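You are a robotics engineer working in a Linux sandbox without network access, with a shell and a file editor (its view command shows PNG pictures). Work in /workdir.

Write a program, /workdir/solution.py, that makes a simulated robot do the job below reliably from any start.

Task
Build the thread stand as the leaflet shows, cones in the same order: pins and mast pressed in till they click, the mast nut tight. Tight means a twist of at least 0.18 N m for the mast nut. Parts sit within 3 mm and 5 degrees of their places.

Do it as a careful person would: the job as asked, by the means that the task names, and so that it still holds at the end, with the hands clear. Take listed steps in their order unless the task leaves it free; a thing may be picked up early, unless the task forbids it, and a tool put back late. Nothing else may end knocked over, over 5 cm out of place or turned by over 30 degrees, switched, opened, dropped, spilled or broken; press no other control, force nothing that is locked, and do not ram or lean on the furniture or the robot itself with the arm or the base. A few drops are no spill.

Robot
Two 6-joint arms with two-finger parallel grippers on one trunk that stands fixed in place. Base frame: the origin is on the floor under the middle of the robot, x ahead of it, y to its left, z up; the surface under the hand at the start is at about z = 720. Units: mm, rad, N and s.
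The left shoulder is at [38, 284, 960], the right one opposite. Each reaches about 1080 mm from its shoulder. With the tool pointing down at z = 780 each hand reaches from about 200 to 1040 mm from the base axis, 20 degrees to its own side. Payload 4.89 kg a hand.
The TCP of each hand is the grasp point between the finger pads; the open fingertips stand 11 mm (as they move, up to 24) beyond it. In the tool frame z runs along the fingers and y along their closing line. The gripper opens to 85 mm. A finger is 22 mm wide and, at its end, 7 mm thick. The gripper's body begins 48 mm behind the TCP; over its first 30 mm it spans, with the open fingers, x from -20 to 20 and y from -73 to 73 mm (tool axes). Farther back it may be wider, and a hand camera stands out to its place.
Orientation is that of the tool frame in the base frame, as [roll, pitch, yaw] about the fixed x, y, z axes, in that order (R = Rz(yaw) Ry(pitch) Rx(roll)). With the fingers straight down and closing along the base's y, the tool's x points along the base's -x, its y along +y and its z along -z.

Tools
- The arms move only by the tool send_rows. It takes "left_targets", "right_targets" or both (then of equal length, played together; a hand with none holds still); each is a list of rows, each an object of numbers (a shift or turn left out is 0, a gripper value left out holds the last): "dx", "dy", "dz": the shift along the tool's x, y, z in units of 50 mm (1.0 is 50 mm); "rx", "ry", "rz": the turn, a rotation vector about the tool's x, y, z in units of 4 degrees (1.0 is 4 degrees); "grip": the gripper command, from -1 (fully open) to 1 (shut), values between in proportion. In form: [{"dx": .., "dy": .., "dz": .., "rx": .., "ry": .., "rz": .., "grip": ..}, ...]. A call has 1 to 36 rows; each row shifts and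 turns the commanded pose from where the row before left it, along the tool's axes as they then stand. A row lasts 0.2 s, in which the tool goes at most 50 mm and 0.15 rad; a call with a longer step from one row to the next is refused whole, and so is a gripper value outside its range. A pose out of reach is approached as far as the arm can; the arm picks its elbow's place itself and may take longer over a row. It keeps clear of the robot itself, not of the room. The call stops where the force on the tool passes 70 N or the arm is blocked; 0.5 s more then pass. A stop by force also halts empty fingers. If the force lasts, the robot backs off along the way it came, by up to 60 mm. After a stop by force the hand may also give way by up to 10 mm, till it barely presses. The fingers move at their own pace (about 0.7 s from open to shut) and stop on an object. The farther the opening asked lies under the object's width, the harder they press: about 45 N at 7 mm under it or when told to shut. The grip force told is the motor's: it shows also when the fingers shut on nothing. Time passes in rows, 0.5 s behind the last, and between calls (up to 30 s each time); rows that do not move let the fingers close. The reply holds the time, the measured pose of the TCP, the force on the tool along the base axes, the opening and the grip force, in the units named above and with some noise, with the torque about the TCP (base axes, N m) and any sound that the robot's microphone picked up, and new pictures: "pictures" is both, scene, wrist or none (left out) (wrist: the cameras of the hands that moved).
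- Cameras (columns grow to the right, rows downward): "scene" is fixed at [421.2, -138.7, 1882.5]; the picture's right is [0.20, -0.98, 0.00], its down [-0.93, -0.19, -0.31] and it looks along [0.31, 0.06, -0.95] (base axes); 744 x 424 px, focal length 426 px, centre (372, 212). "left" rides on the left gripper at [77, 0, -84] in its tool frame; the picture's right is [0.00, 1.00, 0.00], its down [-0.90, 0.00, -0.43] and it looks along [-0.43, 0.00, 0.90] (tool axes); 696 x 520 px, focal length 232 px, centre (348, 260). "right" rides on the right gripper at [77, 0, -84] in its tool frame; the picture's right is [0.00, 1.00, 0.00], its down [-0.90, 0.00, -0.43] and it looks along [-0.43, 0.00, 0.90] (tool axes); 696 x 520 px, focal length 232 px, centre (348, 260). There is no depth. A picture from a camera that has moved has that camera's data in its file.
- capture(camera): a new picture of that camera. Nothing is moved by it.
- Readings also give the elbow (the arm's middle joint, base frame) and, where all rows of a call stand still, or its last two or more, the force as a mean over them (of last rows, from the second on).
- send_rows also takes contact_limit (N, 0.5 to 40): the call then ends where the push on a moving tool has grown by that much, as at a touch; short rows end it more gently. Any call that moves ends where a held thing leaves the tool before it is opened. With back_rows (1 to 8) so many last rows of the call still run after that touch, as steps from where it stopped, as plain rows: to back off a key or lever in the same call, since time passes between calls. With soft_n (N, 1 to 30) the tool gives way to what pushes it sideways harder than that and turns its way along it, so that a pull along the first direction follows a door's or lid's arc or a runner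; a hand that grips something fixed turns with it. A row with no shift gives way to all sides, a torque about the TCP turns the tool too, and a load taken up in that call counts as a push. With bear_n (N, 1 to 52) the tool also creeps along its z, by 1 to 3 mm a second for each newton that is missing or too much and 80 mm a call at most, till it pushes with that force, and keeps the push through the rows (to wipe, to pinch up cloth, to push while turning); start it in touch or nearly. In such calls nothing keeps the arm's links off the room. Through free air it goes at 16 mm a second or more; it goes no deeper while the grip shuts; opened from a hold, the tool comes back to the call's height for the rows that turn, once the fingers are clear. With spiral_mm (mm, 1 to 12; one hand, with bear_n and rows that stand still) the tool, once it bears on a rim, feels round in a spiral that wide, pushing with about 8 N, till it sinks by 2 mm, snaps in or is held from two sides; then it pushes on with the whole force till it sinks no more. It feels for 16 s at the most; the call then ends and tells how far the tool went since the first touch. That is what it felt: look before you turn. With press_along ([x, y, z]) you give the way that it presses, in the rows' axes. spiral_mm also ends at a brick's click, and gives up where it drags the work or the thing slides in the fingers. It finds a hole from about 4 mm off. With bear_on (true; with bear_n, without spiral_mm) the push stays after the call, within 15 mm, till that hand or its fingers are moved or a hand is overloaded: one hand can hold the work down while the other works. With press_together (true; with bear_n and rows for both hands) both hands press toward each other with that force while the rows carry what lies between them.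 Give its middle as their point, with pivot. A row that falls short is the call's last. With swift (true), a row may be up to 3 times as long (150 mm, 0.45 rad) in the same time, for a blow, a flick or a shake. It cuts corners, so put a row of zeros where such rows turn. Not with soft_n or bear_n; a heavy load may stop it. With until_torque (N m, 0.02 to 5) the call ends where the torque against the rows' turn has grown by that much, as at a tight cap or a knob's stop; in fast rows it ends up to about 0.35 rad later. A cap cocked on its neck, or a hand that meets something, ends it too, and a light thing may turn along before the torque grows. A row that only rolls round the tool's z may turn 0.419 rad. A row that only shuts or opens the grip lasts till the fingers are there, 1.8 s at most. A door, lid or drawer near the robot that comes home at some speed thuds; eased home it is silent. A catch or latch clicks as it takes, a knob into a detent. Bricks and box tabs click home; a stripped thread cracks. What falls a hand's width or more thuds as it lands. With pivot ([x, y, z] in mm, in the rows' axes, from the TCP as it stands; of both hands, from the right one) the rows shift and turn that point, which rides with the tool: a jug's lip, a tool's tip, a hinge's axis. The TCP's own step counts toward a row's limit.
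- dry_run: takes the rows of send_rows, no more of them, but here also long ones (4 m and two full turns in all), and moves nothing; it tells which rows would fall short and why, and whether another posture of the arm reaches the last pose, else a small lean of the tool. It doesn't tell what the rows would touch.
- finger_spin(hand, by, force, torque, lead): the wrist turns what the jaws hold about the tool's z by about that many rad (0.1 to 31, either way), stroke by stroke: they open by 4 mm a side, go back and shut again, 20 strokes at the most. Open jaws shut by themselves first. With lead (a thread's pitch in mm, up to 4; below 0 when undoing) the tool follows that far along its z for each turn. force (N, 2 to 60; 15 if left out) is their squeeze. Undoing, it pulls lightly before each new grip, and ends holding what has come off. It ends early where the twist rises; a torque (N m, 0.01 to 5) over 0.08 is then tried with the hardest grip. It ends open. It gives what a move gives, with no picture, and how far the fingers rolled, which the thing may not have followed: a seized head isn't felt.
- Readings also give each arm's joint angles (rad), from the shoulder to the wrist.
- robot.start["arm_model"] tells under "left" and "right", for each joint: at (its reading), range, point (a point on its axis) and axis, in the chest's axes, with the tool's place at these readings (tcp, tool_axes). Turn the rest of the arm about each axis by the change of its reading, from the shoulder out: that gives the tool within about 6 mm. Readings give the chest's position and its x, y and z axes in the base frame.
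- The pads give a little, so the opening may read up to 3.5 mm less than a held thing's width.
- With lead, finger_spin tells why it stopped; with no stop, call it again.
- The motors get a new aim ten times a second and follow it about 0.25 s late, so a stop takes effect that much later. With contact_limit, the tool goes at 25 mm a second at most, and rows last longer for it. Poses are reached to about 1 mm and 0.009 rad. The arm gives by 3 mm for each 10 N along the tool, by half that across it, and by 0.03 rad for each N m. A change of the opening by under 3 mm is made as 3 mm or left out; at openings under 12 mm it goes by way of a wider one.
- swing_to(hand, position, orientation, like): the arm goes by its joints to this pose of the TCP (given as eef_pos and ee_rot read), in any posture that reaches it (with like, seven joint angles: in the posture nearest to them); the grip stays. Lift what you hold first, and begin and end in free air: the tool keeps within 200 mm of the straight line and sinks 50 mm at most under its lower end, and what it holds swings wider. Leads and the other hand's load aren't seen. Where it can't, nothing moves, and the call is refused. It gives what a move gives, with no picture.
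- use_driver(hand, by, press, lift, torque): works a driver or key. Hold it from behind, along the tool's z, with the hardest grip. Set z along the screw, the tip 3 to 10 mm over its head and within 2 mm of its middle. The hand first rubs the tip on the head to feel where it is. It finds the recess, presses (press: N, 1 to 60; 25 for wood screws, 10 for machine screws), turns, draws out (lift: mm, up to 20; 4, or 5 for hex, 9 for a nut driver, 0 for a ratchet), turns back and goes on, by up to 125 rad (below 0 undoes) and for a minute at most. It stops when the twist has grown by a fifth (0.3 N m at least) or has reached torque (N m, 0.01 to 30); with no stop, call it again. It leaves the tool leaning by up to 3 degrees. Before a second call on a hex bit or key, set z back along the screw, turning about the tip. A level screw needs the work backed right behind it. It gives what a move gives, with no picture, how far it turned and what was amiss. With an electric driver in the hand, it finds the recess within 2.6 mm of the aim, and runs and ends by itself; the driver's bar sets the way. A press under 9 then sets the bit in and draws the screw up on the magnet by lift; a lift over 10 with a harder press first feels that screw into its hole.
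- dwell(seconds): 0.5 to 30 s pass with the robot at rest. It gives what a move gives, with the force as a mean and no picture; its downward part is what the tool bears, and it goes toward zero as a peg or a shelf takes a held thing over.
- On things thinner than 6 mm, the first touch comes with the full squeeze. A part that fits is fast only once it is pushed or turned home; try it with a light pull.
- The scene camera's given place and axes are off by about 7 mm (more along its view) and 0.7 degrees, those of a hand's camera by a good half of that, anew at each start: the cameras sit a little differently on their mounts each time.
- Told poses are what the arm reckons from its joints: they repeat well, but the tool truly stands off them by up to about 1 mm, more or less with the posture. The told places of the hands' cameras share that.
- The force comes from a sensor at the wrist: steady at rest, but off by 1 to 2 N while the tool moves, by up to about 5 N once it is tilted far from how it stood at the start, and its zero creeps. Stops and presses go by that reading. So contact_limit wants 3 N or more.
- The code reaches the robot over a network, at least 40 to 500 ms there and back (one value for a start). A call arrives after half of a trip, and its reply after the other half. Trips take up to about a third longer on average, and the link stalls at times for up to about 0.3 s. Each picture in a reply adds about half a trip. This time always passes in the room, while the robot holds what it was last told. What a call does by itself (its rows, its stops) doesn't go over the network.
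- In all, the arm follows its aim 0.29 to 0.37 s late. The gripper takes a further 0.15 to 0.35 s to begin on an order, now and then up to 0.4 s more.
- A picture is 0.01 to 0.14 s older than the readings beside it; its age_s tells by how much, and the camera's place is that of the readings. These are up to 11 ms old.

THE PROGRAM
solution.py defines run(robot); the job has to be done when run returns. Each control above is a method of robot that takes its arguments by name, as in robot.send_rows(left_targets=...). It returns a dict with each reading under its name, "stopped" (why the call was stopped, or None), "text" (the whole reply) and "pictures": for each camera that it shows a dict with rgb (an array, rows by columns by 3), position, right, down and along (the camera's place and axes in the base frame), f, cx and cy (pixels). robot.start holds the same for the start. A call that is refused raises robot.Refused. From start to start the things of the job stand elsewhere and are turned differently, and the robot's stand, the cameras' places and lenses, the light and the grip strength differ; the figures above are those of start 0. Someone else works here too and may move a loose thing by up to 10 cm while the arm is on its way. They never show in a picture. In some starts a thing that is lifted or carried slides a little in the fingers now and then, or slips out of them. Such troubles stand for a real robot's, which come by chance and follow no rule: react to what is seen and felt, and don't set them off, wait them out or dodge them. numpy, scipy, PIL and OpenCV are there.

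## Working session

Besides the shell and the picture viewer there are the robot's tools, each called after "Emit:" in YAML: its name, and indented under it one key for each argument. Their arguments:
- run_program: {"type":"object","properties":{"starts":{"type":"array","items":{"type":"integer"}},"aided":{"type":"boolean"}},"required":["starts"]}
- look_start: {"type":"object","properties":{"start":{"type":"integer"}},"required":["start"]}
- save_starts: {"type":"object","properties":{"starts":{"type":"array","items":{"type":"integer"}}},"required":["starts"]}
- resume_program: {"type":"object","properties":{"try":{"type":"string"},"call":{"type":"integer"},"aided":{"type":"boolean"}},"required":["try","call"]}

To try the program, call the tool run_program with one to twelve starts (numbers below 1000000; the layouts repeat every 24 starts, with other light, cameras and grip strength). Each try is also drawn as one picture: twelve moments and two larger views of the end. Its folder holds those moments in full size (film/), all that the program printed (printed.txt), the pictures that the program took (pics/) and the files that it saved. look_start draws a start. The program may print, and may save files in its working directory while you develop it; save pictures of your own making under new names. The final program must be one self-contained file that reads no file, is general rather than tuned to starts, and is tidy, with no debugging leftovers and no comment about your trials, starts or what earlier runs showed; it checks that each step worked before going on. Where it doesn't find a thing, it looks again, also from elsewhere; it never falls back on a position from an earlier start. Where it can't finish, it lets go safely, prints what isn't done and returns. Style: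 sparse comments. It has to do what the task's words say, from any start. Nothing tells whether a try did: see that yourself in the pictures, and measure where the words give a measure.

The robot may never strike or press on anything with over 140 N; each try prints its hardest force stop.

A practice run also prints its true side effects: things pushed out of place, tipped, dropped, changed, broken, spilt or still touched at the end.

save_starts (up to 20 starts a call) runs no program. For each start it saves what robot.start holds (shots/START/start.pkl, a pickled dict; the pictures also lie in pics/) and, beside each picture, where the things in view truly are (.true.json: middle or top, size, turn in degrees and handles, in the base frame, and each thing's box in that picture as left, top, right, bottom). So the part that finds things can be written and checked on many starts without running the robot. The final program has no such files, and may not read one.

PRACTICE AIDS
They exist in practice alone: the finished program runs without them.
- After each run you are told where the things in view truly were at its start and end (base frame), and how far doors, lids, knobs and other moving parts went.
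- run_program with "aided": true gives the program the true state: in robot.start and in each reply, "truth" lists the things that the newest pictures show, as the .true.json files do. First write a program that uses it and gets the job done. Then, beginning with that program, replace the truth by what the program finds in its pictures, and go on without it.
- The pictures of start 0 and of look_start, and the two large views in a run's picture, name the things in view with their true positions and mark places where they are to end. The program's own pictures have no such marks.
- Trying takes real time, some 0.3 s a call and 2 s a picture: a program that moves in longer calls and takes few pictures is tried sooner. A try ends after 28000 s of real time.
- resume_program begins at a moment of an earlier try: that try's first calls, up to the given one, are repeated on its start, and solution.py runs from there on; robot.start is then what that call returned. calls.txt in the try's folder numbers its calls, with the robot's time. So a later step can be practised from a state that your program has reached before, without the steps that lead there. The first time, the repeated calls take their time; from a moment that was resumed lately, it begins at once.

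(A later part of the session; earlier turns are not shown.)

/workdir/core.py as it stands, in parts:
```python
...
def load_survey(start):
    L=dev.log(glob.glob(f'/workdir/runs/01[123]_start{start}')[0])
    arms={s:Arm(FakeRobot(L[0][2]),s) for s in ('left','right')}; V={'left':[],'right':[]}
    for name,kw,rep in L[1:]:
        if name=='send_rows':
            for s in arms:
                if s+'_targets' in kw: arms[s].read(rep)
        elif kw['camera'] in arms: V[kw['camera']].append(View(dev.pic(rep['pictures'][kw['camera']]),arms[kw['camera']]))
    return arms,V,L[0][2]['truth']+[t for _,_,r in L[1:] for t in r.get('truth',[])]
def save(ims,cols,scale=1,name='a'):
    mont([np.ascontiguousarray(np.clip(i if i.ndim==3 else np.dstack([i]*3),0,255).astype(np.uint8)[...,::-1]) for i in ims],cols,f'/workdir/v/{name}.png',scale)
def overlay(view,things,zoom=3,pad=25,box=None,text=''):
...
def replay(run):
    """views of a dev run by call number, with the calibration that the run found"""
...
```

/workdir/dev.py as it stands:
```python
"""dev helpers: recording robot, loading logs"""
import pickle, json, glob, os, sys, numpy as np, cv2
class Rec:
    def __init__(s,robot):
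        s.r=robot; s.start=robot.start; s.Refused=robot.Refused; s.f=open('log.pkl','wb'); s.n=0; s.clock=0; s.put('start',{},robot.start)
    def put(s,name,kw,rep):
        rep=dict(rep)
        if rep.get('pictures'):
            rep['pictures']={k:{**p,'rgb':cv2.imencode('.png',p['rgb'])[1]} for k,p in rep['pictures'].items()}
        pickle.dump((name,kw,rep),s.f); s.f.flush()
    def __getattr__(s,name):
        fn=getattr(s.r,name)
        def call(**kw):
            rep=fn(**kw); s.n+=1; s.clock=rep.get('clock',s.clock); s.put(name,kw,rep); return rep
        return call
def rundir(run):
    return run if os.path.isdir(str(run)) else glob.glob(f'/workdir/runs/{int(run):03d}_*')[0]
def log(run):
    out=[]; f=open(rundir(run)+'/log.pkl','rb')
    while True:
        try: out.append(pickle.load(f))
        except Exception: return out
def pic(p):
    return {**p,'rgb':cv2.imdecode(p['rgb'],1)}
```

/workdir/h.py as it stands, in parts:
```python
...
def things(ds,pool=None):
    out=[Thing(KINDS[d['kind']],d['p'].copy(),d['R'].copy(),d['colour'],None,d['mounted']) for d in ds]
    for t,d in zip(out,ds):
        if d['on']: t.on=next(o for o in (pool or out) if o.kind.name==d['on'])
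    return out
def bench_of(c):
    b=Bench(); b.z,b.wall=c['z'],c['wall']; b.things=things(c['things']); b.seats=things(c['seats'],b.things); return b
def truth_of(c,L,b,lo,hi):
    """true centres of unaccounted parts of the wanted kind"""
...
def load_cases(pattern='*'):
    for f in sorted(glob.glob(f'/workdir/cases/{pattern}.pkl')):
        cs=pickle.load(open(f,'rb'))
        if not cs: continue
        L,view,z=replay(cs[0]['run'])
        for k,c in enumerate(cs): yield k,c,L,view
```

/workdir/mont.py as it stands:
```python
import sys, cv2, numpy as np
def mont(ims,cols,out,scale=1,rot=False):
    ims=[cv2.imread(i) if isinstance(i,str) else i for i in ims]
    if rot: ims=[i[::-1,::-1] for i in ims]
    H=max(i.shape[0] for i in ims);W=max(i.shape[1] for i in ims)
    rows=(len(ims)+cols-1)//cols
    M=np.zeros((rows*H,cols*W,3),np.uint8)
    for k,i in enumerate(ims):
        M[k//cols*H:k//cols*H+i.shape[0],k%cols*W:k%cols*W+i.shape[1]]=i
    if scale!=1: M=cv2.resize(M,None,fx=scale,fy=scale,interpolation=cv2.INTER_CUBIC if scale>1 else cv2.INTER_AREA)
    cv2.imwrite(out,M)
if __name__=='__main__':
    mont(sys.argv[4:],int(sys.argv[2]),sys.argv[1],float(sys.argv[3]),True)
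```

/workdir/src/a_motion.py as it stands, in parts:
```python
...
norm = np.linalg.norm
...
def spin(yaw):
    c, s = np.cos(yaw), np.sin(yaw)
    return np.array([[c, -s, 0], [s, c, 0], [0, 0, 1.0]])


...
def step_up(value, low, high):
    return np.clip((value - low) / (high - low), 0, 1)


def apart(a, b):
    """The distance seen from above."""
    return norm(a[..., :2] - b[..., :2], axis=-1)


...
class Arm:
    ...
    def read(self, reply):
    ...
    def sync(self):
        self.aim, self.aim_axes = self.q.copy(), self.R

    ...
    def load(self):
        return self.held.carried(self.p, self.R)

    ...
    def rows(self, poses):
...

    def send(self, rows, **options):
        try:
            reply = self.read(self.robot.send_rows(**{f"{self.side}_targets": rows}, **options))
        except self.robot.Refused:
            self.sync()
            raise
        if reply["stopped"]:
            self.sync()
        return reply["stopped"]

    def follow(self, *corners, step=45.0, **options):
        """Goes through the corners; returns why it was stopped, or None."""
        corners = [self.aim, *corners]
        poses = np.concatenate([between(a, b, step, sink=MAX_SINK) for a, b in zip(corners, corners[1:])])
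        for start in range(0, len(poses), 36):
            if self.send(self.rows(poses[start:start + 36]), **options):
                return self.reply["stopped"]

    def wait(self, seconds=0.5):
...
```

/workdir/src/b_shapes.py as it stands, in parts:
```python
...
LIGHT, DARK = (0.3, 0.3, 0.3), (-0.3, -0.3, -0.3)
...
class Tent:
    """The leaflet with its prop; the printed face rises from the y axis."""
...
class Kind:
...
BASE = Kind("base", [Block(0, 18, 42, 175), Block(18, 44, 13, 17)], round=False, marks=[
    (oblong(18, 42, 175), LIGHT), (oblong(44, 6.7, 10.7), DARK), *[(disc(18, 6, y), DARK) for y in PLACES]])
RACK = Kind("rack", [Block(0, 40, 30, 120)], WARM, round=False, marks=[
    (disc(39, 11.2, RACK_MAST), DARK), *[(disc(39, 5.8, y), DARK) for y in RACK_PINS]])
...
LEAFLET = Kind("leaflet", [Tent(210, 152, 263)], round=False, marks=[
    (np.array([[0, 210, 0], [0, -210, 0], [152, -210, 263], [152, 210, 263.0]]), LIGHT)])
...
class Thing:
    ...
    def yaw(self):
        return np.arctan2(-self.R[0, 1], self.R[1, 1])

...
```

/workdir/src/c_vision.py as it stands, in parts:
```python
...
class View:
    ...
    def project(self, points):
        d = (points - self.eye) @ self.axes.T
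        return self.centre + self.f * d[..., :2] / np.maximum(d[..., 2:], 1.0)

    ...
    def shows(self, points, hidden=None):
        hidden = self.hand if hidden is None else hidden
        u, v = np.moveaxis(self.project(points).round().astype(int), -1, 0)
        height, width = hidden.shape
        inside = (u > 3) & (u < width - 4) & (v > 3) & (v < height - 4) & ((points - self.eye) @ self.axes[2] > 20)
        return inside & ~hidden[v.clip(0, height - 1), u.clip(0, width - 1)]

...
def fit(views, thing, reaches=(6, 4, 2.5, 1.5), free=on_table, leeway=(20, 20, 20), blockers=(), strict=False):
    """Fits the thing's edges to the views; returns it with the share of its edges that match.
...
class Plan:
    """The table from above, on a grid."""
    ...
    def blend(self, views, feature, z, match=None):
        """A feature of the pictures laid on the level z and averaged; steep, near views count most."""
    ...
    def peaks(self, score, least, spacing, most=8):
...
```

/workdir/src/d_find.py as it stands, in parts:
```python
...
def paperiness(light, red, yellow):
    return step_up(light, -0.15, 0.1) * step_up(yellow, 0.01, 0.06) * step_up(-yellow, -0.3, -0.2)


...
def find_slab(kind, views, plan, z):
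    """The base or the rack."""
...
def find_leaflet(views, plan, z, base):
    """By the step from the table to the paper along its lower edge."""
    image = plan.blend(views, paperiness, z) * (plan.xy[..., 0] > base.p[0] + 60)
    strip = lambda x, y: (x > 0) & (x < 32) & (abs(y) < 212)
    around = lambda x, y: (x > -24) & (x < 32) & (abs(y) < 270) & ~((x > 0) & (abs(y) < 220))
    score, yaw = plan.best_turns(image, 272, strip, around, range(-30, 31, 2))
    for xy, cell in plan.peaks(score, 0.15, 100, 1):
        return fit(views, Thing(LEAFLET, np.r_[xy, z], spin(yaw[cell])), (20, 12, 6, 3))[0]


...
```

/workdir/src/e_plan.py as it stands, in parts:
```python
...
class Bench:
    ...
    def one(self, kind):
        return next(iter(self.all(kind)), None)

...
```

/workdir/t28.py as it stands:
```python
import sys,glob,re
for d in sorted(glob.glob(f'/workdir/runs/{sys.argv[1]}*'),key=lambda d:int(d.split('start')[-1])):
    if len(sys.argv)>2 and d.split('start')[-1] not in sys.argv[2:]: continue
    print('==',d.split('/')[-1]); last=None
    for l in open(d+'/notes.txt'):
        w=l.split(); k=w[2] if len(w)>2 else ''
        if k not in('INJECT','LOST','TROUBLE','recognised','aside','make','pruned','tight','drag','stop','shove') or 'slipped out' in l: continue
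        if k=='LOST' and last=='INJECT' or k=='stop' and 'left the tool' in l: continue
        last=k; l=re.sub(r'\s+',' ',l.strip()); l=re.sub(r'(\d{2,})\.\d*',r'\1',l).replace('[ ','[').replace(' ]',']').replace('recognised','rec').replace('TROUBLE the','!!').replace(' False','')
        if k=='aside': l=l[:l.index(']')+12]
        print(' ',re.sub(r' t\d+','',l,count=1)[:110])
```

```bash
cd /workdir && cat > t64.py <<'EOF'
# caches the first survey of logged runs for leaflet work
from core import *
import sys,os
os.makedirs('/workdir/tmp/sv',exist_ok=True)
for d in sorted(glob.glob('/workdir/runs/'+sys.argv[1])):
    name=d.split('/')[-1]
    L,view,z=replay(name)
    caps=[i for i,c in enumerate(L) if c[0]=='capture' and c[1]['camera']!='scene'][:24]
    views=[view(i) for i in caps[:6]+caps[12:18]]
    coarse=Plan(cell=4.0)
    base,rack=find_slab(BASE,views,coarse,z),find_slab(RACK,views,coarse,z)
    lf=find_leaflet(views,coarse,z,base)
    m=fit(views,lf,(3,))[1] if lf else 0
    pickle.dump(dict(z=z,base=(base.p,base.R),rack=(rack.p,rack.R),ids=caps[:6]+caps[12:18]),open(f'/workdir/tmp/sv/{name}.pkl','wb'))
    print(name,int(name.split('start')[1])%24,'base',base.p[:2].round(),'rack',rack.p[:2].round(),'%.2f'%rack.yaw,'leaflet',lf and (lf.p[:2].round(),round(float(lf.yaw),3)),round(m,2),flush=True)
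EOF
export OMP_NUM_THREADS=1; timeout 570 python t64.py '03[01]_*'
```

```text
030_start168 0 base [797. -79.] rack [ 929. -345.] 0.03 leaflet (array([ 999., -343.]), -0.028) 0.5
030_start169 1 base [747. -80.] rack [ 885. -371.] -0.11 leaflet (array([ 945., -351.]), -0.004) 0.46
030_start170 2 base [798.  69.] rack [ 929. -309.] -0.07 leaflet (array([ 995., -230.]), -0.026) 0.47
030_start171 3 base [798. -80.] rack [ 934. -380.] -0.05 leaflet (array([ 999., -358.]), 0.024) 0.47
030_start172 4 base [798.  19.] rack [ 929. -344.] -0.13 leaflet (array([ 996., -251.]), -0.0) 0.5
030_start173 5 base [798.  20.] rack [ 920. -352.] 0.03 leaflet (array([ 975., -309.]), -0.021) 0.54
030_start174 6 base [747. -30.] rack [ 893. -365.] -0.05 leaflet (array([ 943., -302.]), 0.005) 0.49
030_start175 7 base [745.  71.] rack [ 885. -223.] -0.11 leaflet (array([ 944., -200.]), 0.014) 0.65
030_start176 8 base [747. -80.] rack [ 878. -361.] -0.01 leaflet (array([ 937., -301.]), -0.052) 0.52
030_start177 9 base [746.  70.] rack [ 874. -292.] 0.05 leaflet (array([ 927., -250.]), -0.002) 0.5
030_start178 10 base [747. -80.] rack [ 893. -349.] -0.06 leaflet (array([ 943., -351.]), -0.001) 0.52
030_start179 11 base [797. -29.] rack [ 932. -321.] 0.10 leaflet (array([ 997., -299.]), -0.008) 0.58
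031_start180 12 base [ 698. -130.] rack [ 832. -438.] -0.09 leaflet (array([1129.,  560.]), 0.007) 0.21
031_start181 13 base [ 797. -128.] rack [ 941. -424.] -0.02 leaflet (array([1000., -410.]), -0.034) 0.56
031_start182 14 base [797.  19.] rack [ 941. -293.] 0.02 leaflet (array([ 996., -273.]), 0.009) 0.47
031_start183 15 base [797. -30.] rack [ 915. -379.] 0.03 leaflet (array([ 984., -358.]), 0.02) 0.5
031_start184 16 base [795. -79.] rack [ 924. -386.] -0.00 leaflet (array([851., 550.]), -0.006) 0.08
031_start185 17 base [797.  19.] rack [ 921. -321.] 0.04 leaflet (array([ 992., -293.]), -0.068) 0.43
031_start186 18 base [796.  70.] rack [ 938. -267.] 0.01 leaflet (array([ 987., -200.]), -0.015) 0.54
031_start187 19 base [747. -79.] rack [ 895. -287.] -0.02 leaflet (array([ 944., -350.]), 0.004) 0.45
031_start188 20 base [797.  19.] rack [ 922. -318.] 0.02 leaflet (array([ 987., -262.]), -0.022) 0.5
031_start189 21 base [747. -30.] rack [ 877. -277.] -0.06 leaflet (array([ 949., -274.]), -0.02) 0.47
031_start190 22 base [747.  20.] rack [ 890. -350.] 0.06 leaflet (array([ 945., -251.]), -0.001) 0.48
031_start191 23 base [848. -30.] rack [ 975. -385.] -0.06 leaflet (array([1045., -304.]), 0.042) 0.4
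```

```bash
cd /workdir && cat > t65.py <<'EOF'
from core import *
import sys
ims=[]
for name in sys.argv[1:]:
    L,view,z=replay(name); d=pickle.load(open(f'/workdir/tmp/sv/{name}.pkl','rb')); views=[view(i) for i in d['ids']]
    plan=Plan(cell=4.0)
    im=plan.blend(views,paperiness,z)*255
    rgb=np.dstack([plan.blend(views,lambda l,r,y,k=k:np.exp([l+r,l,l-y][k])*140,z) for k in range(3)])
    f=lambda a:cv2.resize(a[::-1,::-1],None,fx=1.8,fy=1.8)
    ims+=[f(im),f(rgb)]
    ims+=[cv2.resize(views[9].rgb[::-1,::-1],(702,396))]
save(ims,3)
EOF
export OMP_NUM_THREADS=1; python t65.py 031_start180 031_start184 031_start191
```

```text
(no output)
```

View /workdir/v/a.png

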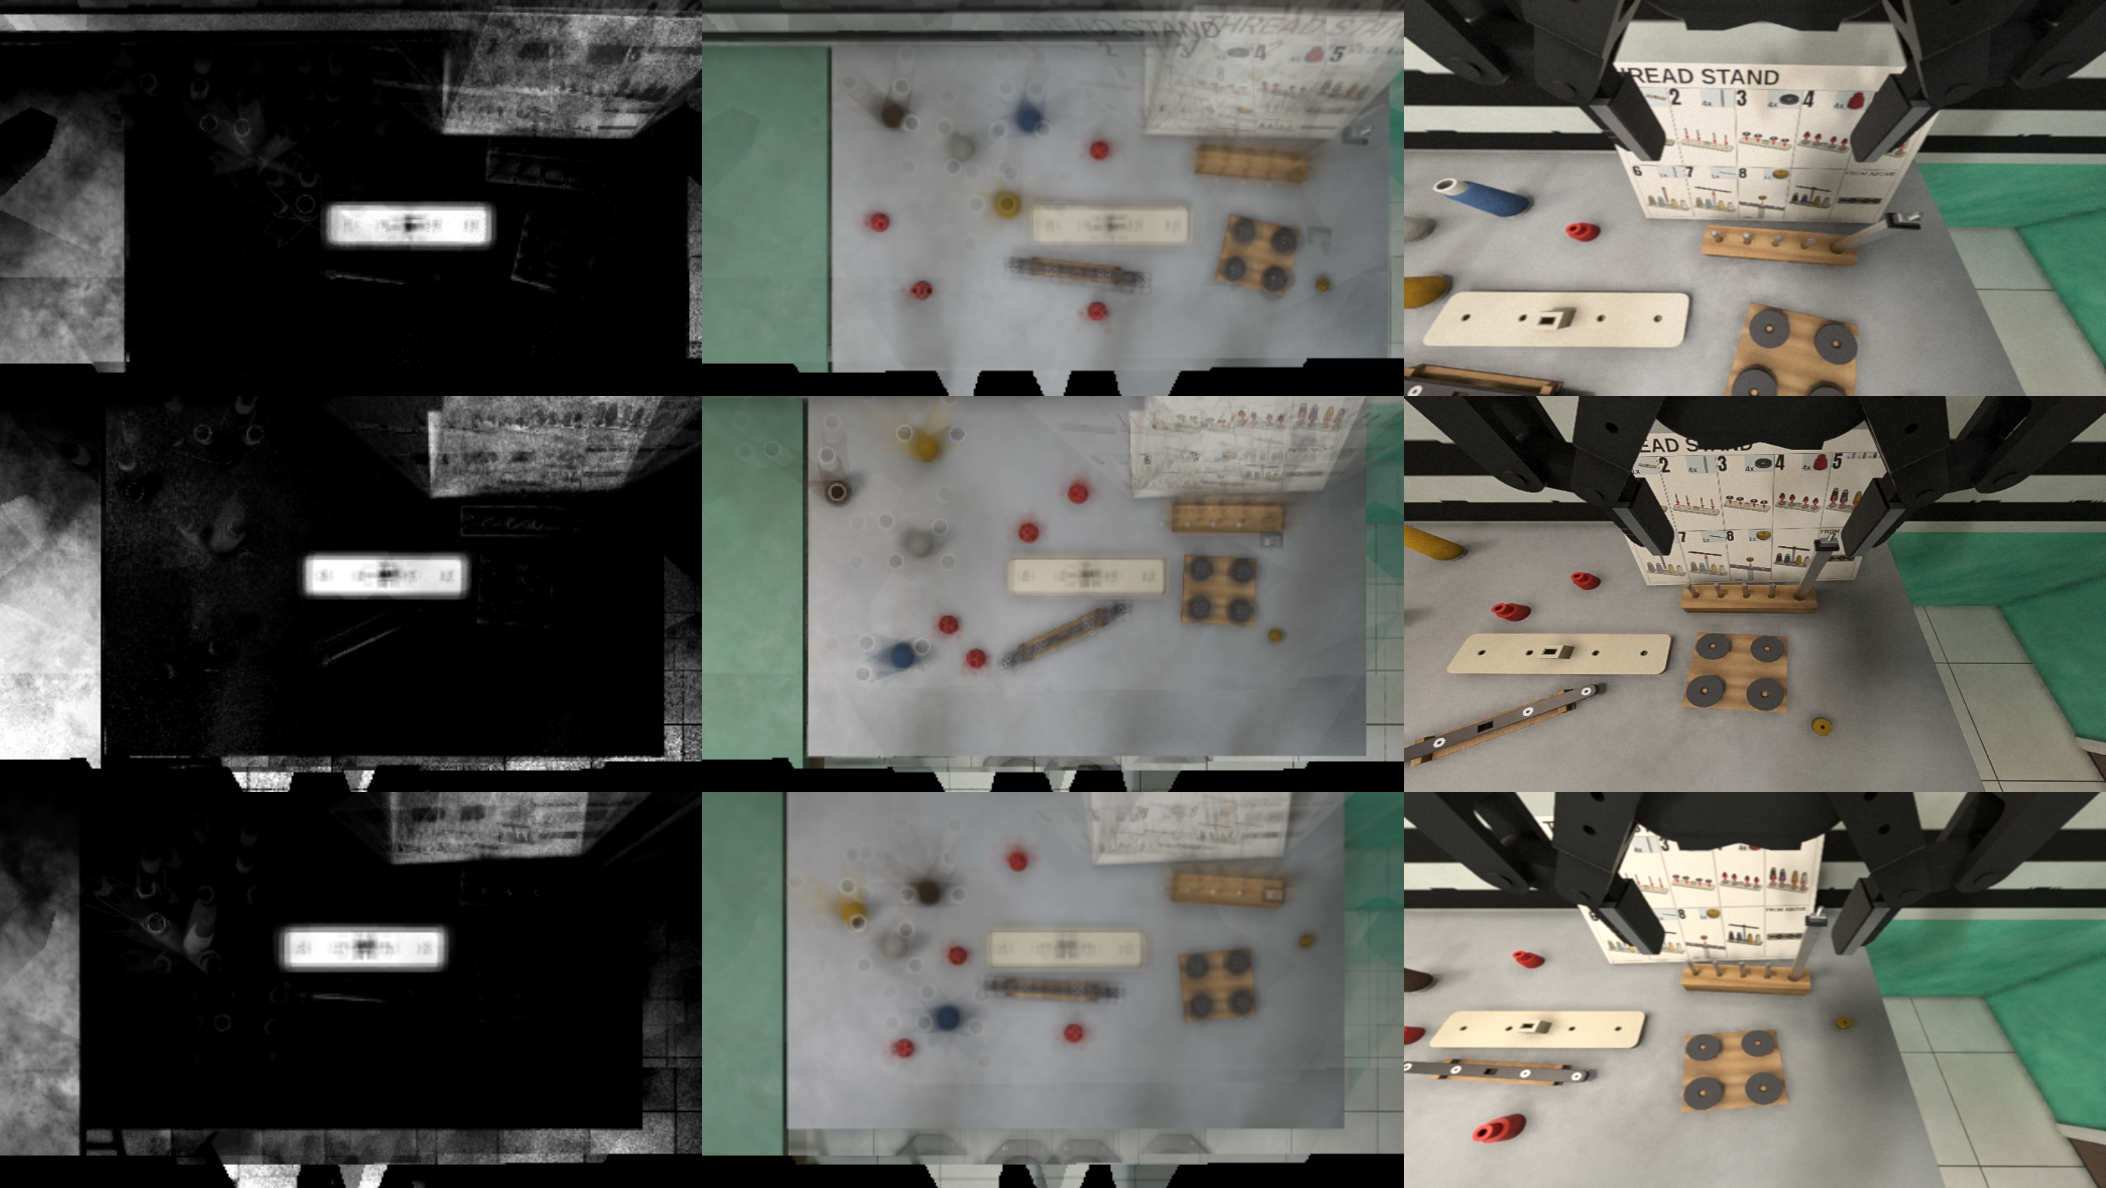

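```bash
cd /workdir && python - <<'EOF'
import re
p='src/d_find.py'; s=open(p).read()
s=s.replace("""    return step_up(light, -0.15, 0.1) * step_up(yellow, 0.01, 0.06) * step_up(-yellow, -0.3, -0.2)
""","""    return step_up(light, -0.15, 0.1) * step_up(yellow, 0.01, 0.06) * step_up(-yellow, -0.3, -0.2) * (red > -0.1)
""")
s=s.replace("""    for xy, cell in plan.peaks(score, 0.15, 100, 1):
        return fit(views, Thing(LEAFLET, np.r_[xy, z], spin(yaw[cell])), (20, 12, 6, 3))[0]
""","""    fits = [fit(views, Thing(LEAFLET, np.r_[xy, z], spin(yaw[cell])), (20, 12, 6, 3))
            for xy, cell in plan.peaks(score, 0.1, 100, 4)]
    return max(fits + [(None, 0.25)], key=lambda f: f[1])[0]
""")
open(p,'w').write(s)
EOF
cat > t66.py <<'EOF'
from core import *
import sys
ims=[]
for name in sys.argv[1:]:
    L,view,z=replay(name); d=pickle.load(open(f'/workdir/tmp/sv/{name}.pkl','rb')); views=[view(i) for i in d['ids']]
    lf=find_leaflet(views,Plan(cell=4.0),z,Thing(BASE,*d['base']))
    print(name,lf.p,lf.yaw,fit(views,lf,(3,))[1])
    for k in (8,11):
        v=views[k]; ims.append(overlay(v,[lf],520,box=(348,260,300)))
save(ims,4)
EOF
export OMP_NUM_THREADS=1; python t66.py 031_start180 031_start184 030_start173 031_start185 031_start186 031_start191
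```

```text
031_start180 [ 895.09 -413.99  719.76] -0.02870179400964916 0.4792606360347001
031_start184 [ 979.48 -389.28  720.89] 0.03850674388779285 0.5227649590154974
030_start173 [ 975.1  -309.34  719.93] -0.020605882267552084 0.537729511240344
031_start185 [ 991.55 -292.78  720.02] -0.0679496527900537 0.43334880207151577
031_start186 [ 986.53 -200.14  720.01] -0.01465036433105108 0.5435771959021042
031_start191 [1045.15 -303.55  720.59] 0.04179131296549715 0.39949711499744456
```

View /workdir/v/a.png

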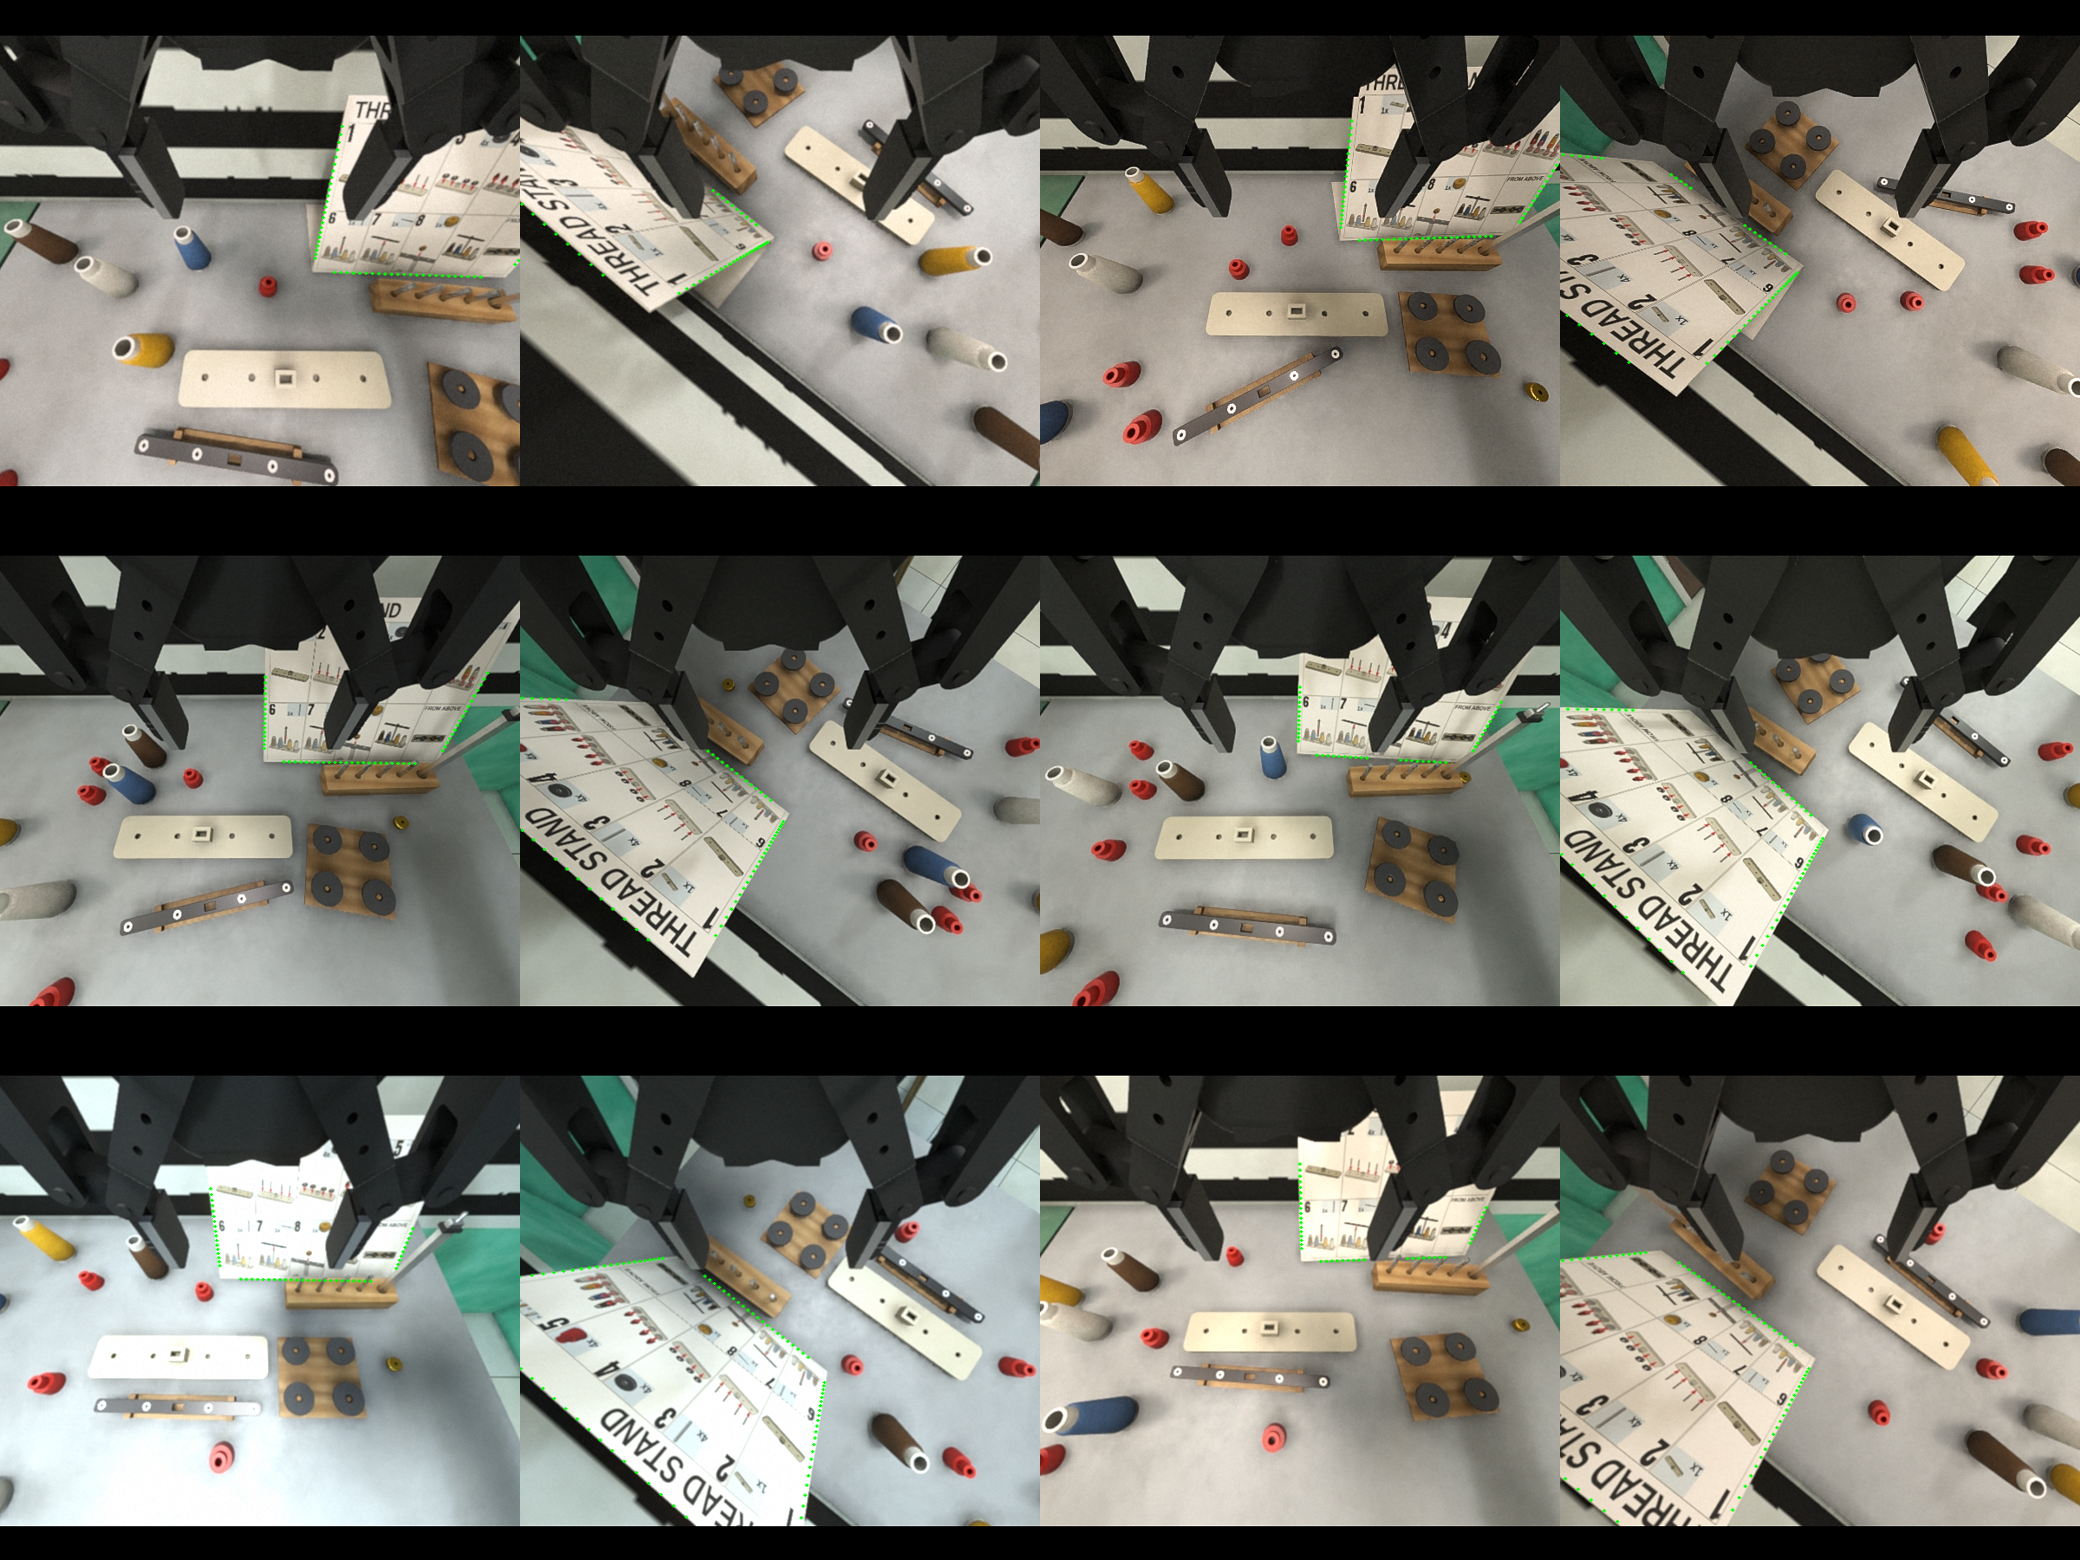

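```bash
cd /workdir && python - <<'EOF'
p='src/a_motion.py'; s=open(p).read()
s=s.replace("""    def send(self, rows, **options):
        try:""","""    def send(self, rows, **options):
        \"\"\"Returns why the rows were cut short, or None.\"\"\"
        try:""")
s=s.replace("""        if reply["stopped"]:
            self.sync()
        return reply["stopped"]
""","""        short = "out of reach" in reply["text"] or norm(self.p - self.aim[:3]) > 30
        stopped = reply["stopped"] or ("it fell short of its aim" if short else None)
        if stopped:
            self.sync()
        return stopped
""")
s=s.replace("""        \"\"\"Goes through the corners; returns why it was stopped, or None.\"\"\"
        corners""","""        corners""")
s=s.replace("""            if self.send(self.rows(poses[start:start + 36]), **options):
                return self.reply["stopped"]
""","""            stopped = self.send(self.rows(poses[start:start + 36]), **options)
            if stopped:
                return stopped
""")
open(p,'w').write(s)
EOF
grep -n "\.reply" src/*.py
cat > t67.py <<'EOF'
from core import *
E=[]
for d in sorted(glob.glob('/workdir/runs/03[01]_*')):
    L=dev.log(d); last={s:L[0][2] for s in ('left','right')}
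    for i,(name,kw,rep) in enumerate(L[1:],1):
        if name=='capture': continue
        for s in last:
            if name=='send_rows' and s+'_targets' in kw and not rep['stopped']:
                p=np.array(last[s][s+'_eef_pos']); R=Rotation.from_euler('xyz',last[s][s+'_ee_rot']).as_matrix()
                for r in kw[s+'_targets']:
                    p=p+R@np.array([r.get('dx',0),r.get('dy',0),r.get('dz',0)])*50
                    R=R@Rotation.from_rotvec(np.radians(4*np.array([r.get('rx',0),r.get('ry',0),r.get('rz',0)]))).as_matrix()
                E.append((norm(p-rep[s+'_eef_pos']),Rotation.from_matrix(R.T@Rotation.from_euler('xyz',rep[s+'_ee_rot']).as_matrix()).magnitude(),d[-12:],i))
            last[s]=rep
E=[e for e in E if e[2]!='031_start180']
print(len(E),np.percentile([e[0] for e in E],[50,90,99,99.9]),np.percentile([e[1] for e in E],[50,90,99,99.9])*100)
print(sorted(E,reverse=True)[:8]); print(sorted(E,key=lambda e:-e[1])[:8])
EOF
OMP_NUM_THREADS=1 python t67.py; cat rp1.log rp2.log
```

```text
src/a_motion.py:106:        self.reply = reply
src/f_job.py:35:                note("LOST", lost, lost.p, arm.width, arm.squeeze, arm.reply.get("heard"))  #DEV
10581 [0.73 1.51 2.85 4.54] [0.2  0.62 1.   1.32]
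[(np.float64(9.229390885075022), 0.027190807512531882, '031_start187', 440), (np.float64(7.260372250552949), 0.02034687913666587, '031_start187', 438), (np.float64(5.894064811316484), 0.004549610129914775, '031_start190', 618), (np.float64(5.771810401949953), 0.008142565784603166, '031_start191', 138), (np.float64(5.758732396615343), 0.00534263494005166, '031_start181', 340), (np.float64(5.665913613099541), 0.0028284268890439814, '031_start190', 621), (np.float64(5.340402744915623), 0.008193781083223993, '031_start183', 314), (np.float64(5.0102974545609404), 0.00752557557184718, '031_start184', 772)]
[(np.float64(9.229390885075022), 0.027190807512531882, '031_start187', 440), (np.float64(0.6480740698407931), 0.021538927247521013, '031_start190', 283), (np.float64(7.260372250552949), 0.02034687913666587, '031_start187', 438), (np.float64(1.6124515496597451), 0.019704613638365898, '031_start190', 176), (np.float64(4.014970638628619), 0.01730634483322672, '031_start191', 79), (np.float64(0.9949874371066563), 0.01706759657252679, '030_start170', 497), (np.float64(1.1224972160321742), 0.014713765383582288, '030_start172', 142), (np.float64(4.429016014014187), 0.01454657195975891, '031_start191', 80)]
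031_start186 8 cases
```

```bash
cd /workdir && sed -i 's/^        self.reply = reply$/        self.reply = reply  #DEV/' src/a_motion.py
python t28.py 031 186 2>&1 | cut -c1-240 | tail -42; cat t32.py
```

```text
== 031_start186
  68 aside nut [506 20 720] 0.00 right
  95 INJECT pin [843 -115 770]
  150 rec pin [937 -217 771] [0.0, 0.0, 1.0] 0.05 0.97 True
  154 rec pin [982 -42 725] [-0.01, -1.0, -0.0] 0.26 0.20
  165 rec pin [795 124 771] [0.0, 0.0, 1.0] 0.02 -0.07 True
  195 rec pin [1198 245 725] [0.01, -1.0, 0.0] 0.39 0.62
  205 rec pin [796 14 771] [0.0, 0.0, 1.0] 0.13 0.50 True
  210 rec pin [982 -56 725] [-0.02, -1.0, 0.0] 0.25 0.41
  210 !! pin was not found
  258 rec pin [937 -217 771] [0.0, 0.0, 1.0] 0.05 0.64 True
  262 rec pin [982 -39 725] [0.01, 1.0, 0.0] 0.24 0.13
  273 rec pin [796 15 771] [0.0, 0.0, 1.0] 0.12 -0.06 True
  303 rec pin [1197 -8.2 725] [-0.0, 1.0, -0.0] 0.16 0.43
  314 rec pin [796 -65 771] [0.0, 0.0, 1.0] 0.05 0.43 True
  324 rec pin [1001 -193 725] [-0.07, -1.0, 0.0] 0.01 0.38
  324 !! pin was not found
  372 rec pin [978 -277 730] [0.01, 0.99, -0.12] 0.06 0.40
  376 rec pin [982 -39 725] [0.01, 1.0, -0.0] 0.23 0.09
  387 rec pin [796 125 771] [0.0, 0.0, 1.0] 0.03 -0.04 True
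  422 rec pin [427 -668 725] [-0.01, 1.0, -0.0] -0.08 0.40
  433 rec pin [364 651 725] [0.0, -1.0, 0.0] 0.08 0.37
  443 rec pin [796 205 771] [0.0, 0.0, 1.0] 0.03 0.31 True
  443 !! pin was not found
  490 rec pin [937 -217 771] [0.0, 0.0, 1.0] 0.05 0.24 True
  494 rec pin [982 -42 725] [-0.01, -1.0, 0.0] 0.24 0.13
  505 rec pin [796 15 771] [0.0, 0.0, 1.0] 0.14 -0.06 True
  535 rec pin [982 -56 725] [-0.02, -1.0, 0.01] 0.28 0.36
  545 rec pin [1003 -284 725] [-0.09, -1.0, -0.0] 0.06 0.32
  550 rec pin [1196 241 725] [0.0, 1.0, 0.0] 0.11 0.26
# leads and close recognition for each stray search; argv: pattern, [cases]
from h import *
import sys,core,os
cv2.setNumThreads(1)
pat=sys.argv[1]; only=[int(a) for a in sys.argv[2:]]
last=None
for k,c,L,view in load_cases(pat):
    if only and k not in only: continue
    if not c['earlier'] or os.environ.get('KIND',c['wanted']['kind'])!=c['wanted']['kind']: continue
    b=bench_of(c); hi=max([c['n']]+[i for _,ids in c['inspections'] for i in ids])
    tr=truth_of(c,L,b,c['views'][0],hi)
    MANUAL={('024_start122',3):(906,-69,727),('024_start120',6):(973,-108,727)}
    if c['wanted']['kind'] in('mast','nut'): tr=[(np.array(MANUAL[c['run'],k]),0)] if (c['run'],k) in MANUAL else [(things([{**c['adopted'],'on':None}])[0].middle,0)] if c['adopted'] and not c['adopted']['on'] and c['run']!='024_start122' else []
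    if not only and (not tr or last is not None and len(tr)==1 and norm(tr[0][0]-last)<3): continue
    if tr: last=tr[0][0]
    j=Job(FakeRobot(L[0][2])); j.bench=b; j.stock=things(c['stock']); j.base=b.one(BASE)
    wanted=[s for s in b.seats if s.kind.name==c['wanted']['kind'] and s.colour==c['wanted']['colour']][0]
    views=[view(i) for i in c['views']]; earlier=[view(i) for i in c['earlier']]
    log=[]
    def inspect(t,*_):
        lead,ids=min(c['inspections'],key=lambda x:apart(things([{**x[0],'on':None}])[0].middle,t.middle))
        d=apart(things([{**lead,'on':None}])[0].middle,t.middle)
        return [view(i) for i in ids] if d<70 else nearest(views,t.middle)
    err=lambda p: min([norm(p-t[0]) for t in tr],default=-1)
    def note(*a):
        if a[0]=='guesses': log.append('leads '+' '.join(f'{s:.2f}@{err(p):.0f}' for p,s in a[2][:5]))
        if a[0]=='recognised': log.append(f'rec {a[4]:.2f}@{err(a[2]):.0f} t{np.degrees(np.arccos(a[3][2])):.0f}')
    core.note=note; j.inspect=inspect; j.adopt=lambda p: log.append(f'ADOPT@{err(p.middle):.1f}')
    t0=time.time(); j.seek(wanted,views,earlier)
    print(c['run'][-3:],k,c['wanted']['colour'],c['wanted']['kind'],[t[1] for t in tr],*log,f'{time.time()-t0:.0f}s',flush=True)
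```

```bash
cd /workdir && cat > t68.py <<'EOF'
# crops of a case's inspection views and nearest survey views round a point: RUN case x y z
from h import *
import sys
pt=np.array(sys.argv[3:6],float); ims=[]
for k,c,L,view in load_cases(sys.argv[1]):
    if k!=int(sys.argv[2]): continue
    b=bench_of(c)
    ids=[i for l,ii in c['inspections'] if apart(things([{**l,'on':None}])[0].middle,pt)<70 for i in ii]
    sv=sorted((i for i in c['views'] if view(i).shows(pt)),key=lambda i:norm(view(i).eye-pt))[:4]
    print(ids,sv,truth_of(c,L,b,c['views'][0],max(ids+[c['n']])), b.one(LEAFLET).p,b.one(LEAFLET).yaw)
    for i in ids+sv:
        v=view(i); u=v.project(pt); h=90*v.f/norm(v.eye-pt)
        ims.append(overlay(v,[b.one(LEAFLET)],420,box=(*u,h),text=f'{i} {v.eye.round()}'))
save(ims,4)
EOF
OMP_NUM_THREADS=1 python t68.py 031_start186 0 984 -58 725
```

```text
[153] [140, 120, 131, 111] [] [ 986.53 -200.14  720.01] -0.01465036433105108
```

View /workdir/v/a.png

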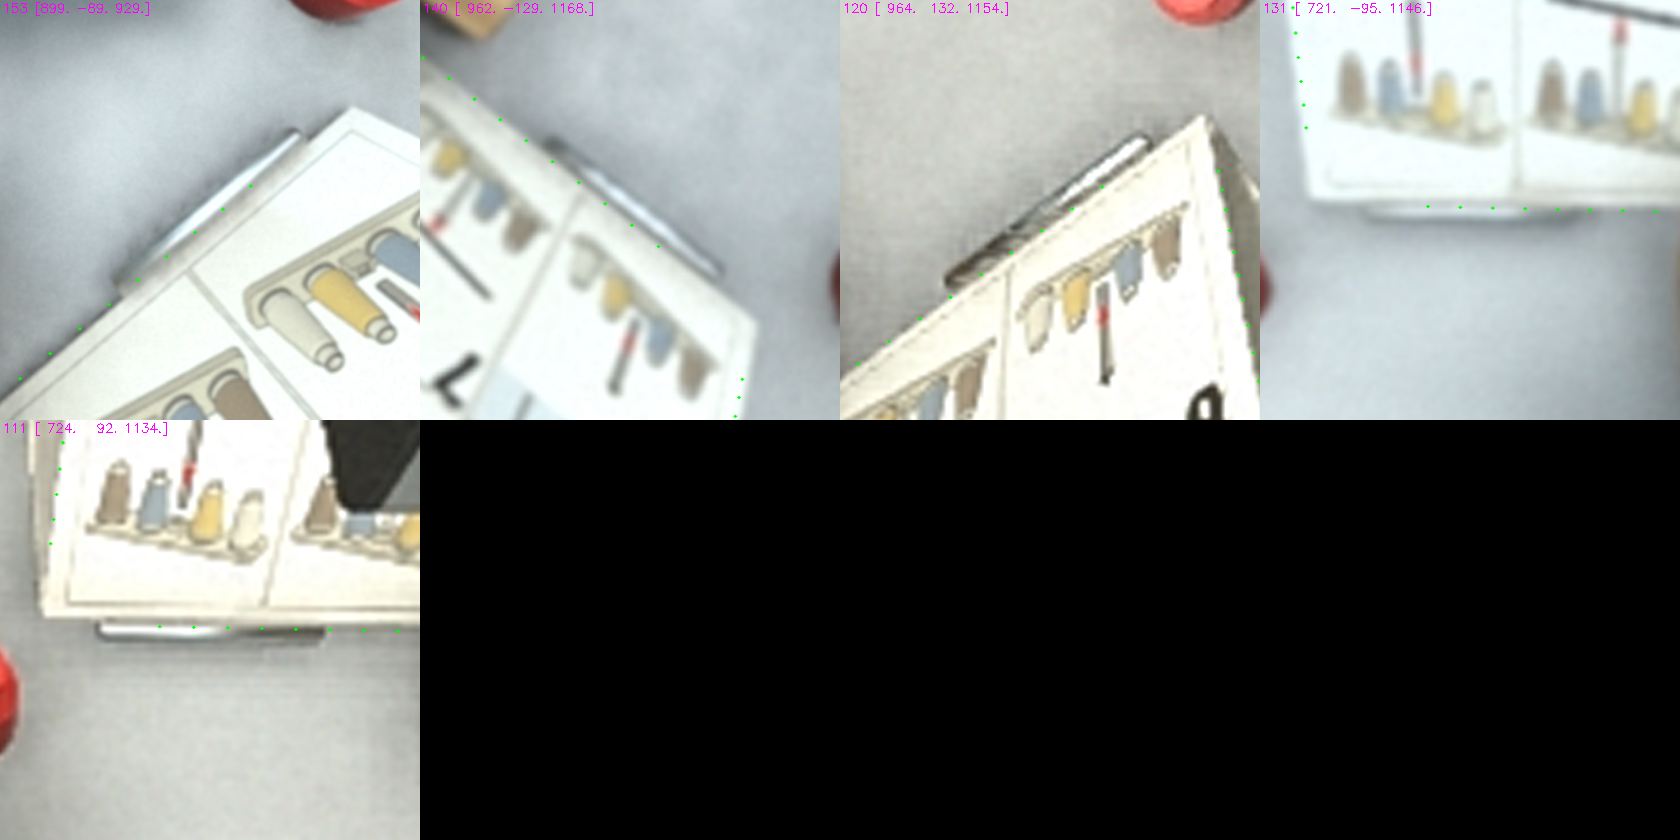

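```bash
cd /workdir && cat > t69.py <<'EOF'
from core import *
import sys
def kind(hy,d,h,z0=0): return Kind("leaflet",[Tent(hy,d,h)],round=False,marks=[(np.array([[0,hy,z0],[0,-hy,z0],[d,-hy,h],[d,hy,h*1.0]]),LIGHT)])
def free(t,x):
    return Thing(t.kind,t.p+[x[0],x[1],0],spin(x[2]/100)@t.R@np.array([[1+x[3]/152,0,0],[0,1+x[4]/210,0],[0,0,1+x[5]/263]]))
for name in sys.argv[1:]:
    L,view,z=replay(name); d=pickle.load(open(f'/workdir/tmp/sv/{name}.pkl','rb')); views=[view(i) for i in d['ids']]
    lf=find_leaflet(views,Plan(cell=4.0),z,Thing(BASE,*d['base'])); m0=fit(views,lf,(3,1.5))[1]
    f,m=fit(views,lf,(12,8,5,3,2,1.5),free,(20,)*6)
    print(name,lf.p[:2],round(lf.yaw,3),round(m0,2),'->',f.p[:2],round(f.yaw,3),norm(f.R,axis=0)*[152,210,263],round(m,2),flush=True)
EOF
OMP_NUM_THREADS=1 python t69.py 031_start18{0,1,2,3,4,5,6,7} 030_start17{0,3,5,7}; cat rp1.log rp2.log
```

```text
031_start180 [ 895.09 -413.99] -0.029 0.49 -> [ 893.67 -414.18] -0.018 [151.84 211.84 265.21] 0.66
031_start181 [1000.25 -409.71] -0.034 0.56 -> [1000.21 -409.3 ] -0.026 [148.47 210.91 266.2 ] 0.69
031_start182 [ 996.43 -272.68] 0.009 0.5 -> [ 996.32 -272.26] 0.009 [147.85 210.26 267.92] 0.68
031_start183 [ 983.98 -358.26] 0.02 0.52 -> [ 985.07 -357.57] 0.021 [145.97 210.33 268.1 ] 0.65
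031_start184 [ 979.48 -389.28] 0.039 0.55 -> [ 980.22 -389.39] 0.042 [148.73 210.61 265.73] 0.62
031_start185 [ 991.55 -292.78] -0.068 0.44 -> [ 992.01 -291.7 ] -0.065 [145.42 210.44 270.26] 0.64
031_start186 [ 986.53 -200.14] -0.015 0.56 -> [ 986.51 -200.  ] -0.007 [148.99 210.87 267.12] 0.67
031_start187 [ 943.94 -350.3 ] 0.004 0.48 -> [ 943.13 -349.48] 0.002 [150.75 210.35 267.16] 0.61
030_start170 [ 995.04 -229.81] -0.026 0.51 -> [ 995.32 -228.97] -0.037 [146.09 210.58 270.62] 0.57
030_start173 [ 975.1  -309.34] -0.021 0.56 -> [ 975.51 -308.68] -0.013 [147.28 210.58 268.61] 0.67
030_start175 [ 943.77 -200.48] 0.014 0.67 -> [ 943.47 -200.14] 0.004 [150.12 210.24 268.21] 0.67
030_start177 [ 927.06 -249.76] -0.002 0.52 -> [ 927.38 -249.72] 0.001 [150.91 210.72 268.67] 0.63
031_start186 8 cases
```

```bash
cd /workdir && sed -i 's/^    return Thing(t.kind,t.p+\[x\[0\],x\[1\],0\]/    return Thing(t.kind,t.p+[x[0],x[1],x[6]]/; s/(20,)\*6/(20,)*7/; s/f.p\[:2\],round(f.yaw/f.p-[0,0,z],round(f.yaw/' t69.py && OMP_NUM_THREADS=1 python t69.py 031_start18{0,1,2,3,4,5,6,7} 030_start17{0,3,5,7}; cat rp1.log rp2.log
```

```text
031_start180 [ 895.09 -413.99] -0.029 0.49 -> [ 894.11 -413.01    5.77] -0.022 [151.77 211.1  259.17] 0.87
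031_start181 [1000.25 -409.71] -0.034 0.56 -> [ 999.48 -408.44    4.73] -0.029 [150.46 210.45 260.35] 0.77
031_start182 [ 996.43 -272.68] 0.009 0.5 -> [ 995.87 -272.27    5.26] 0.009 [149.98 210.09 261.05] 0.89
031_start183 [ 983.98 -358.26] 0.02 0.52 -> [ 983.02 -357.21    4.86] 0.02 [150.63 210.02 260.58] 0.85
031_start184 [ 979.48 -389.28] 0.039 0.55 -> [ 979.09 -388.48    4.18] 0.039 [150.7  210.09 260.61] 0.74
031_start185 [ 991.55 -292.78] -0.068 0.44 -> [ 990.14 -291.39    5.07] -0.066 [150.76 210.59 261.7 ] 0.9
031_start186 [ 986.53 -200.14] -0.015 0.56 -> [ 986.35 -199.86    5.22] -0.008 [151.02 210.84 259.97] 0.82
031_start187 [ 943.94 -350.3 ] 0.004 0.48 -> [ 943.81 -349.      5.91] 0.0 [150.71 210.11 260.41] 0.76
030_start170 [ 995.04 -229.81] -0.026 0.51 -> [ 994.38 -229.1     5.12] -0.036 [150.84 210.31 261.71] 0.79
030_start173 [ 975.1  -309.34] -0.021 0.56 -> [ 974.76 -308.57    6.31] -0.014 [149.96 210.38 260.12] 0.77
030_start175 [ 943.77 -200.48] 0.014 0.67 -> [ 943.36 -200.02    4.31] 0.003 [151.1  210.29 262.7 ] 0.84
030_start177 [ 927.06 -249.76] -0.002 0.52 -> [ 927.73 -249.28    6.16] -0.004 [151.19 210.47 261.55] 0.85
031_start186 8 cases
```

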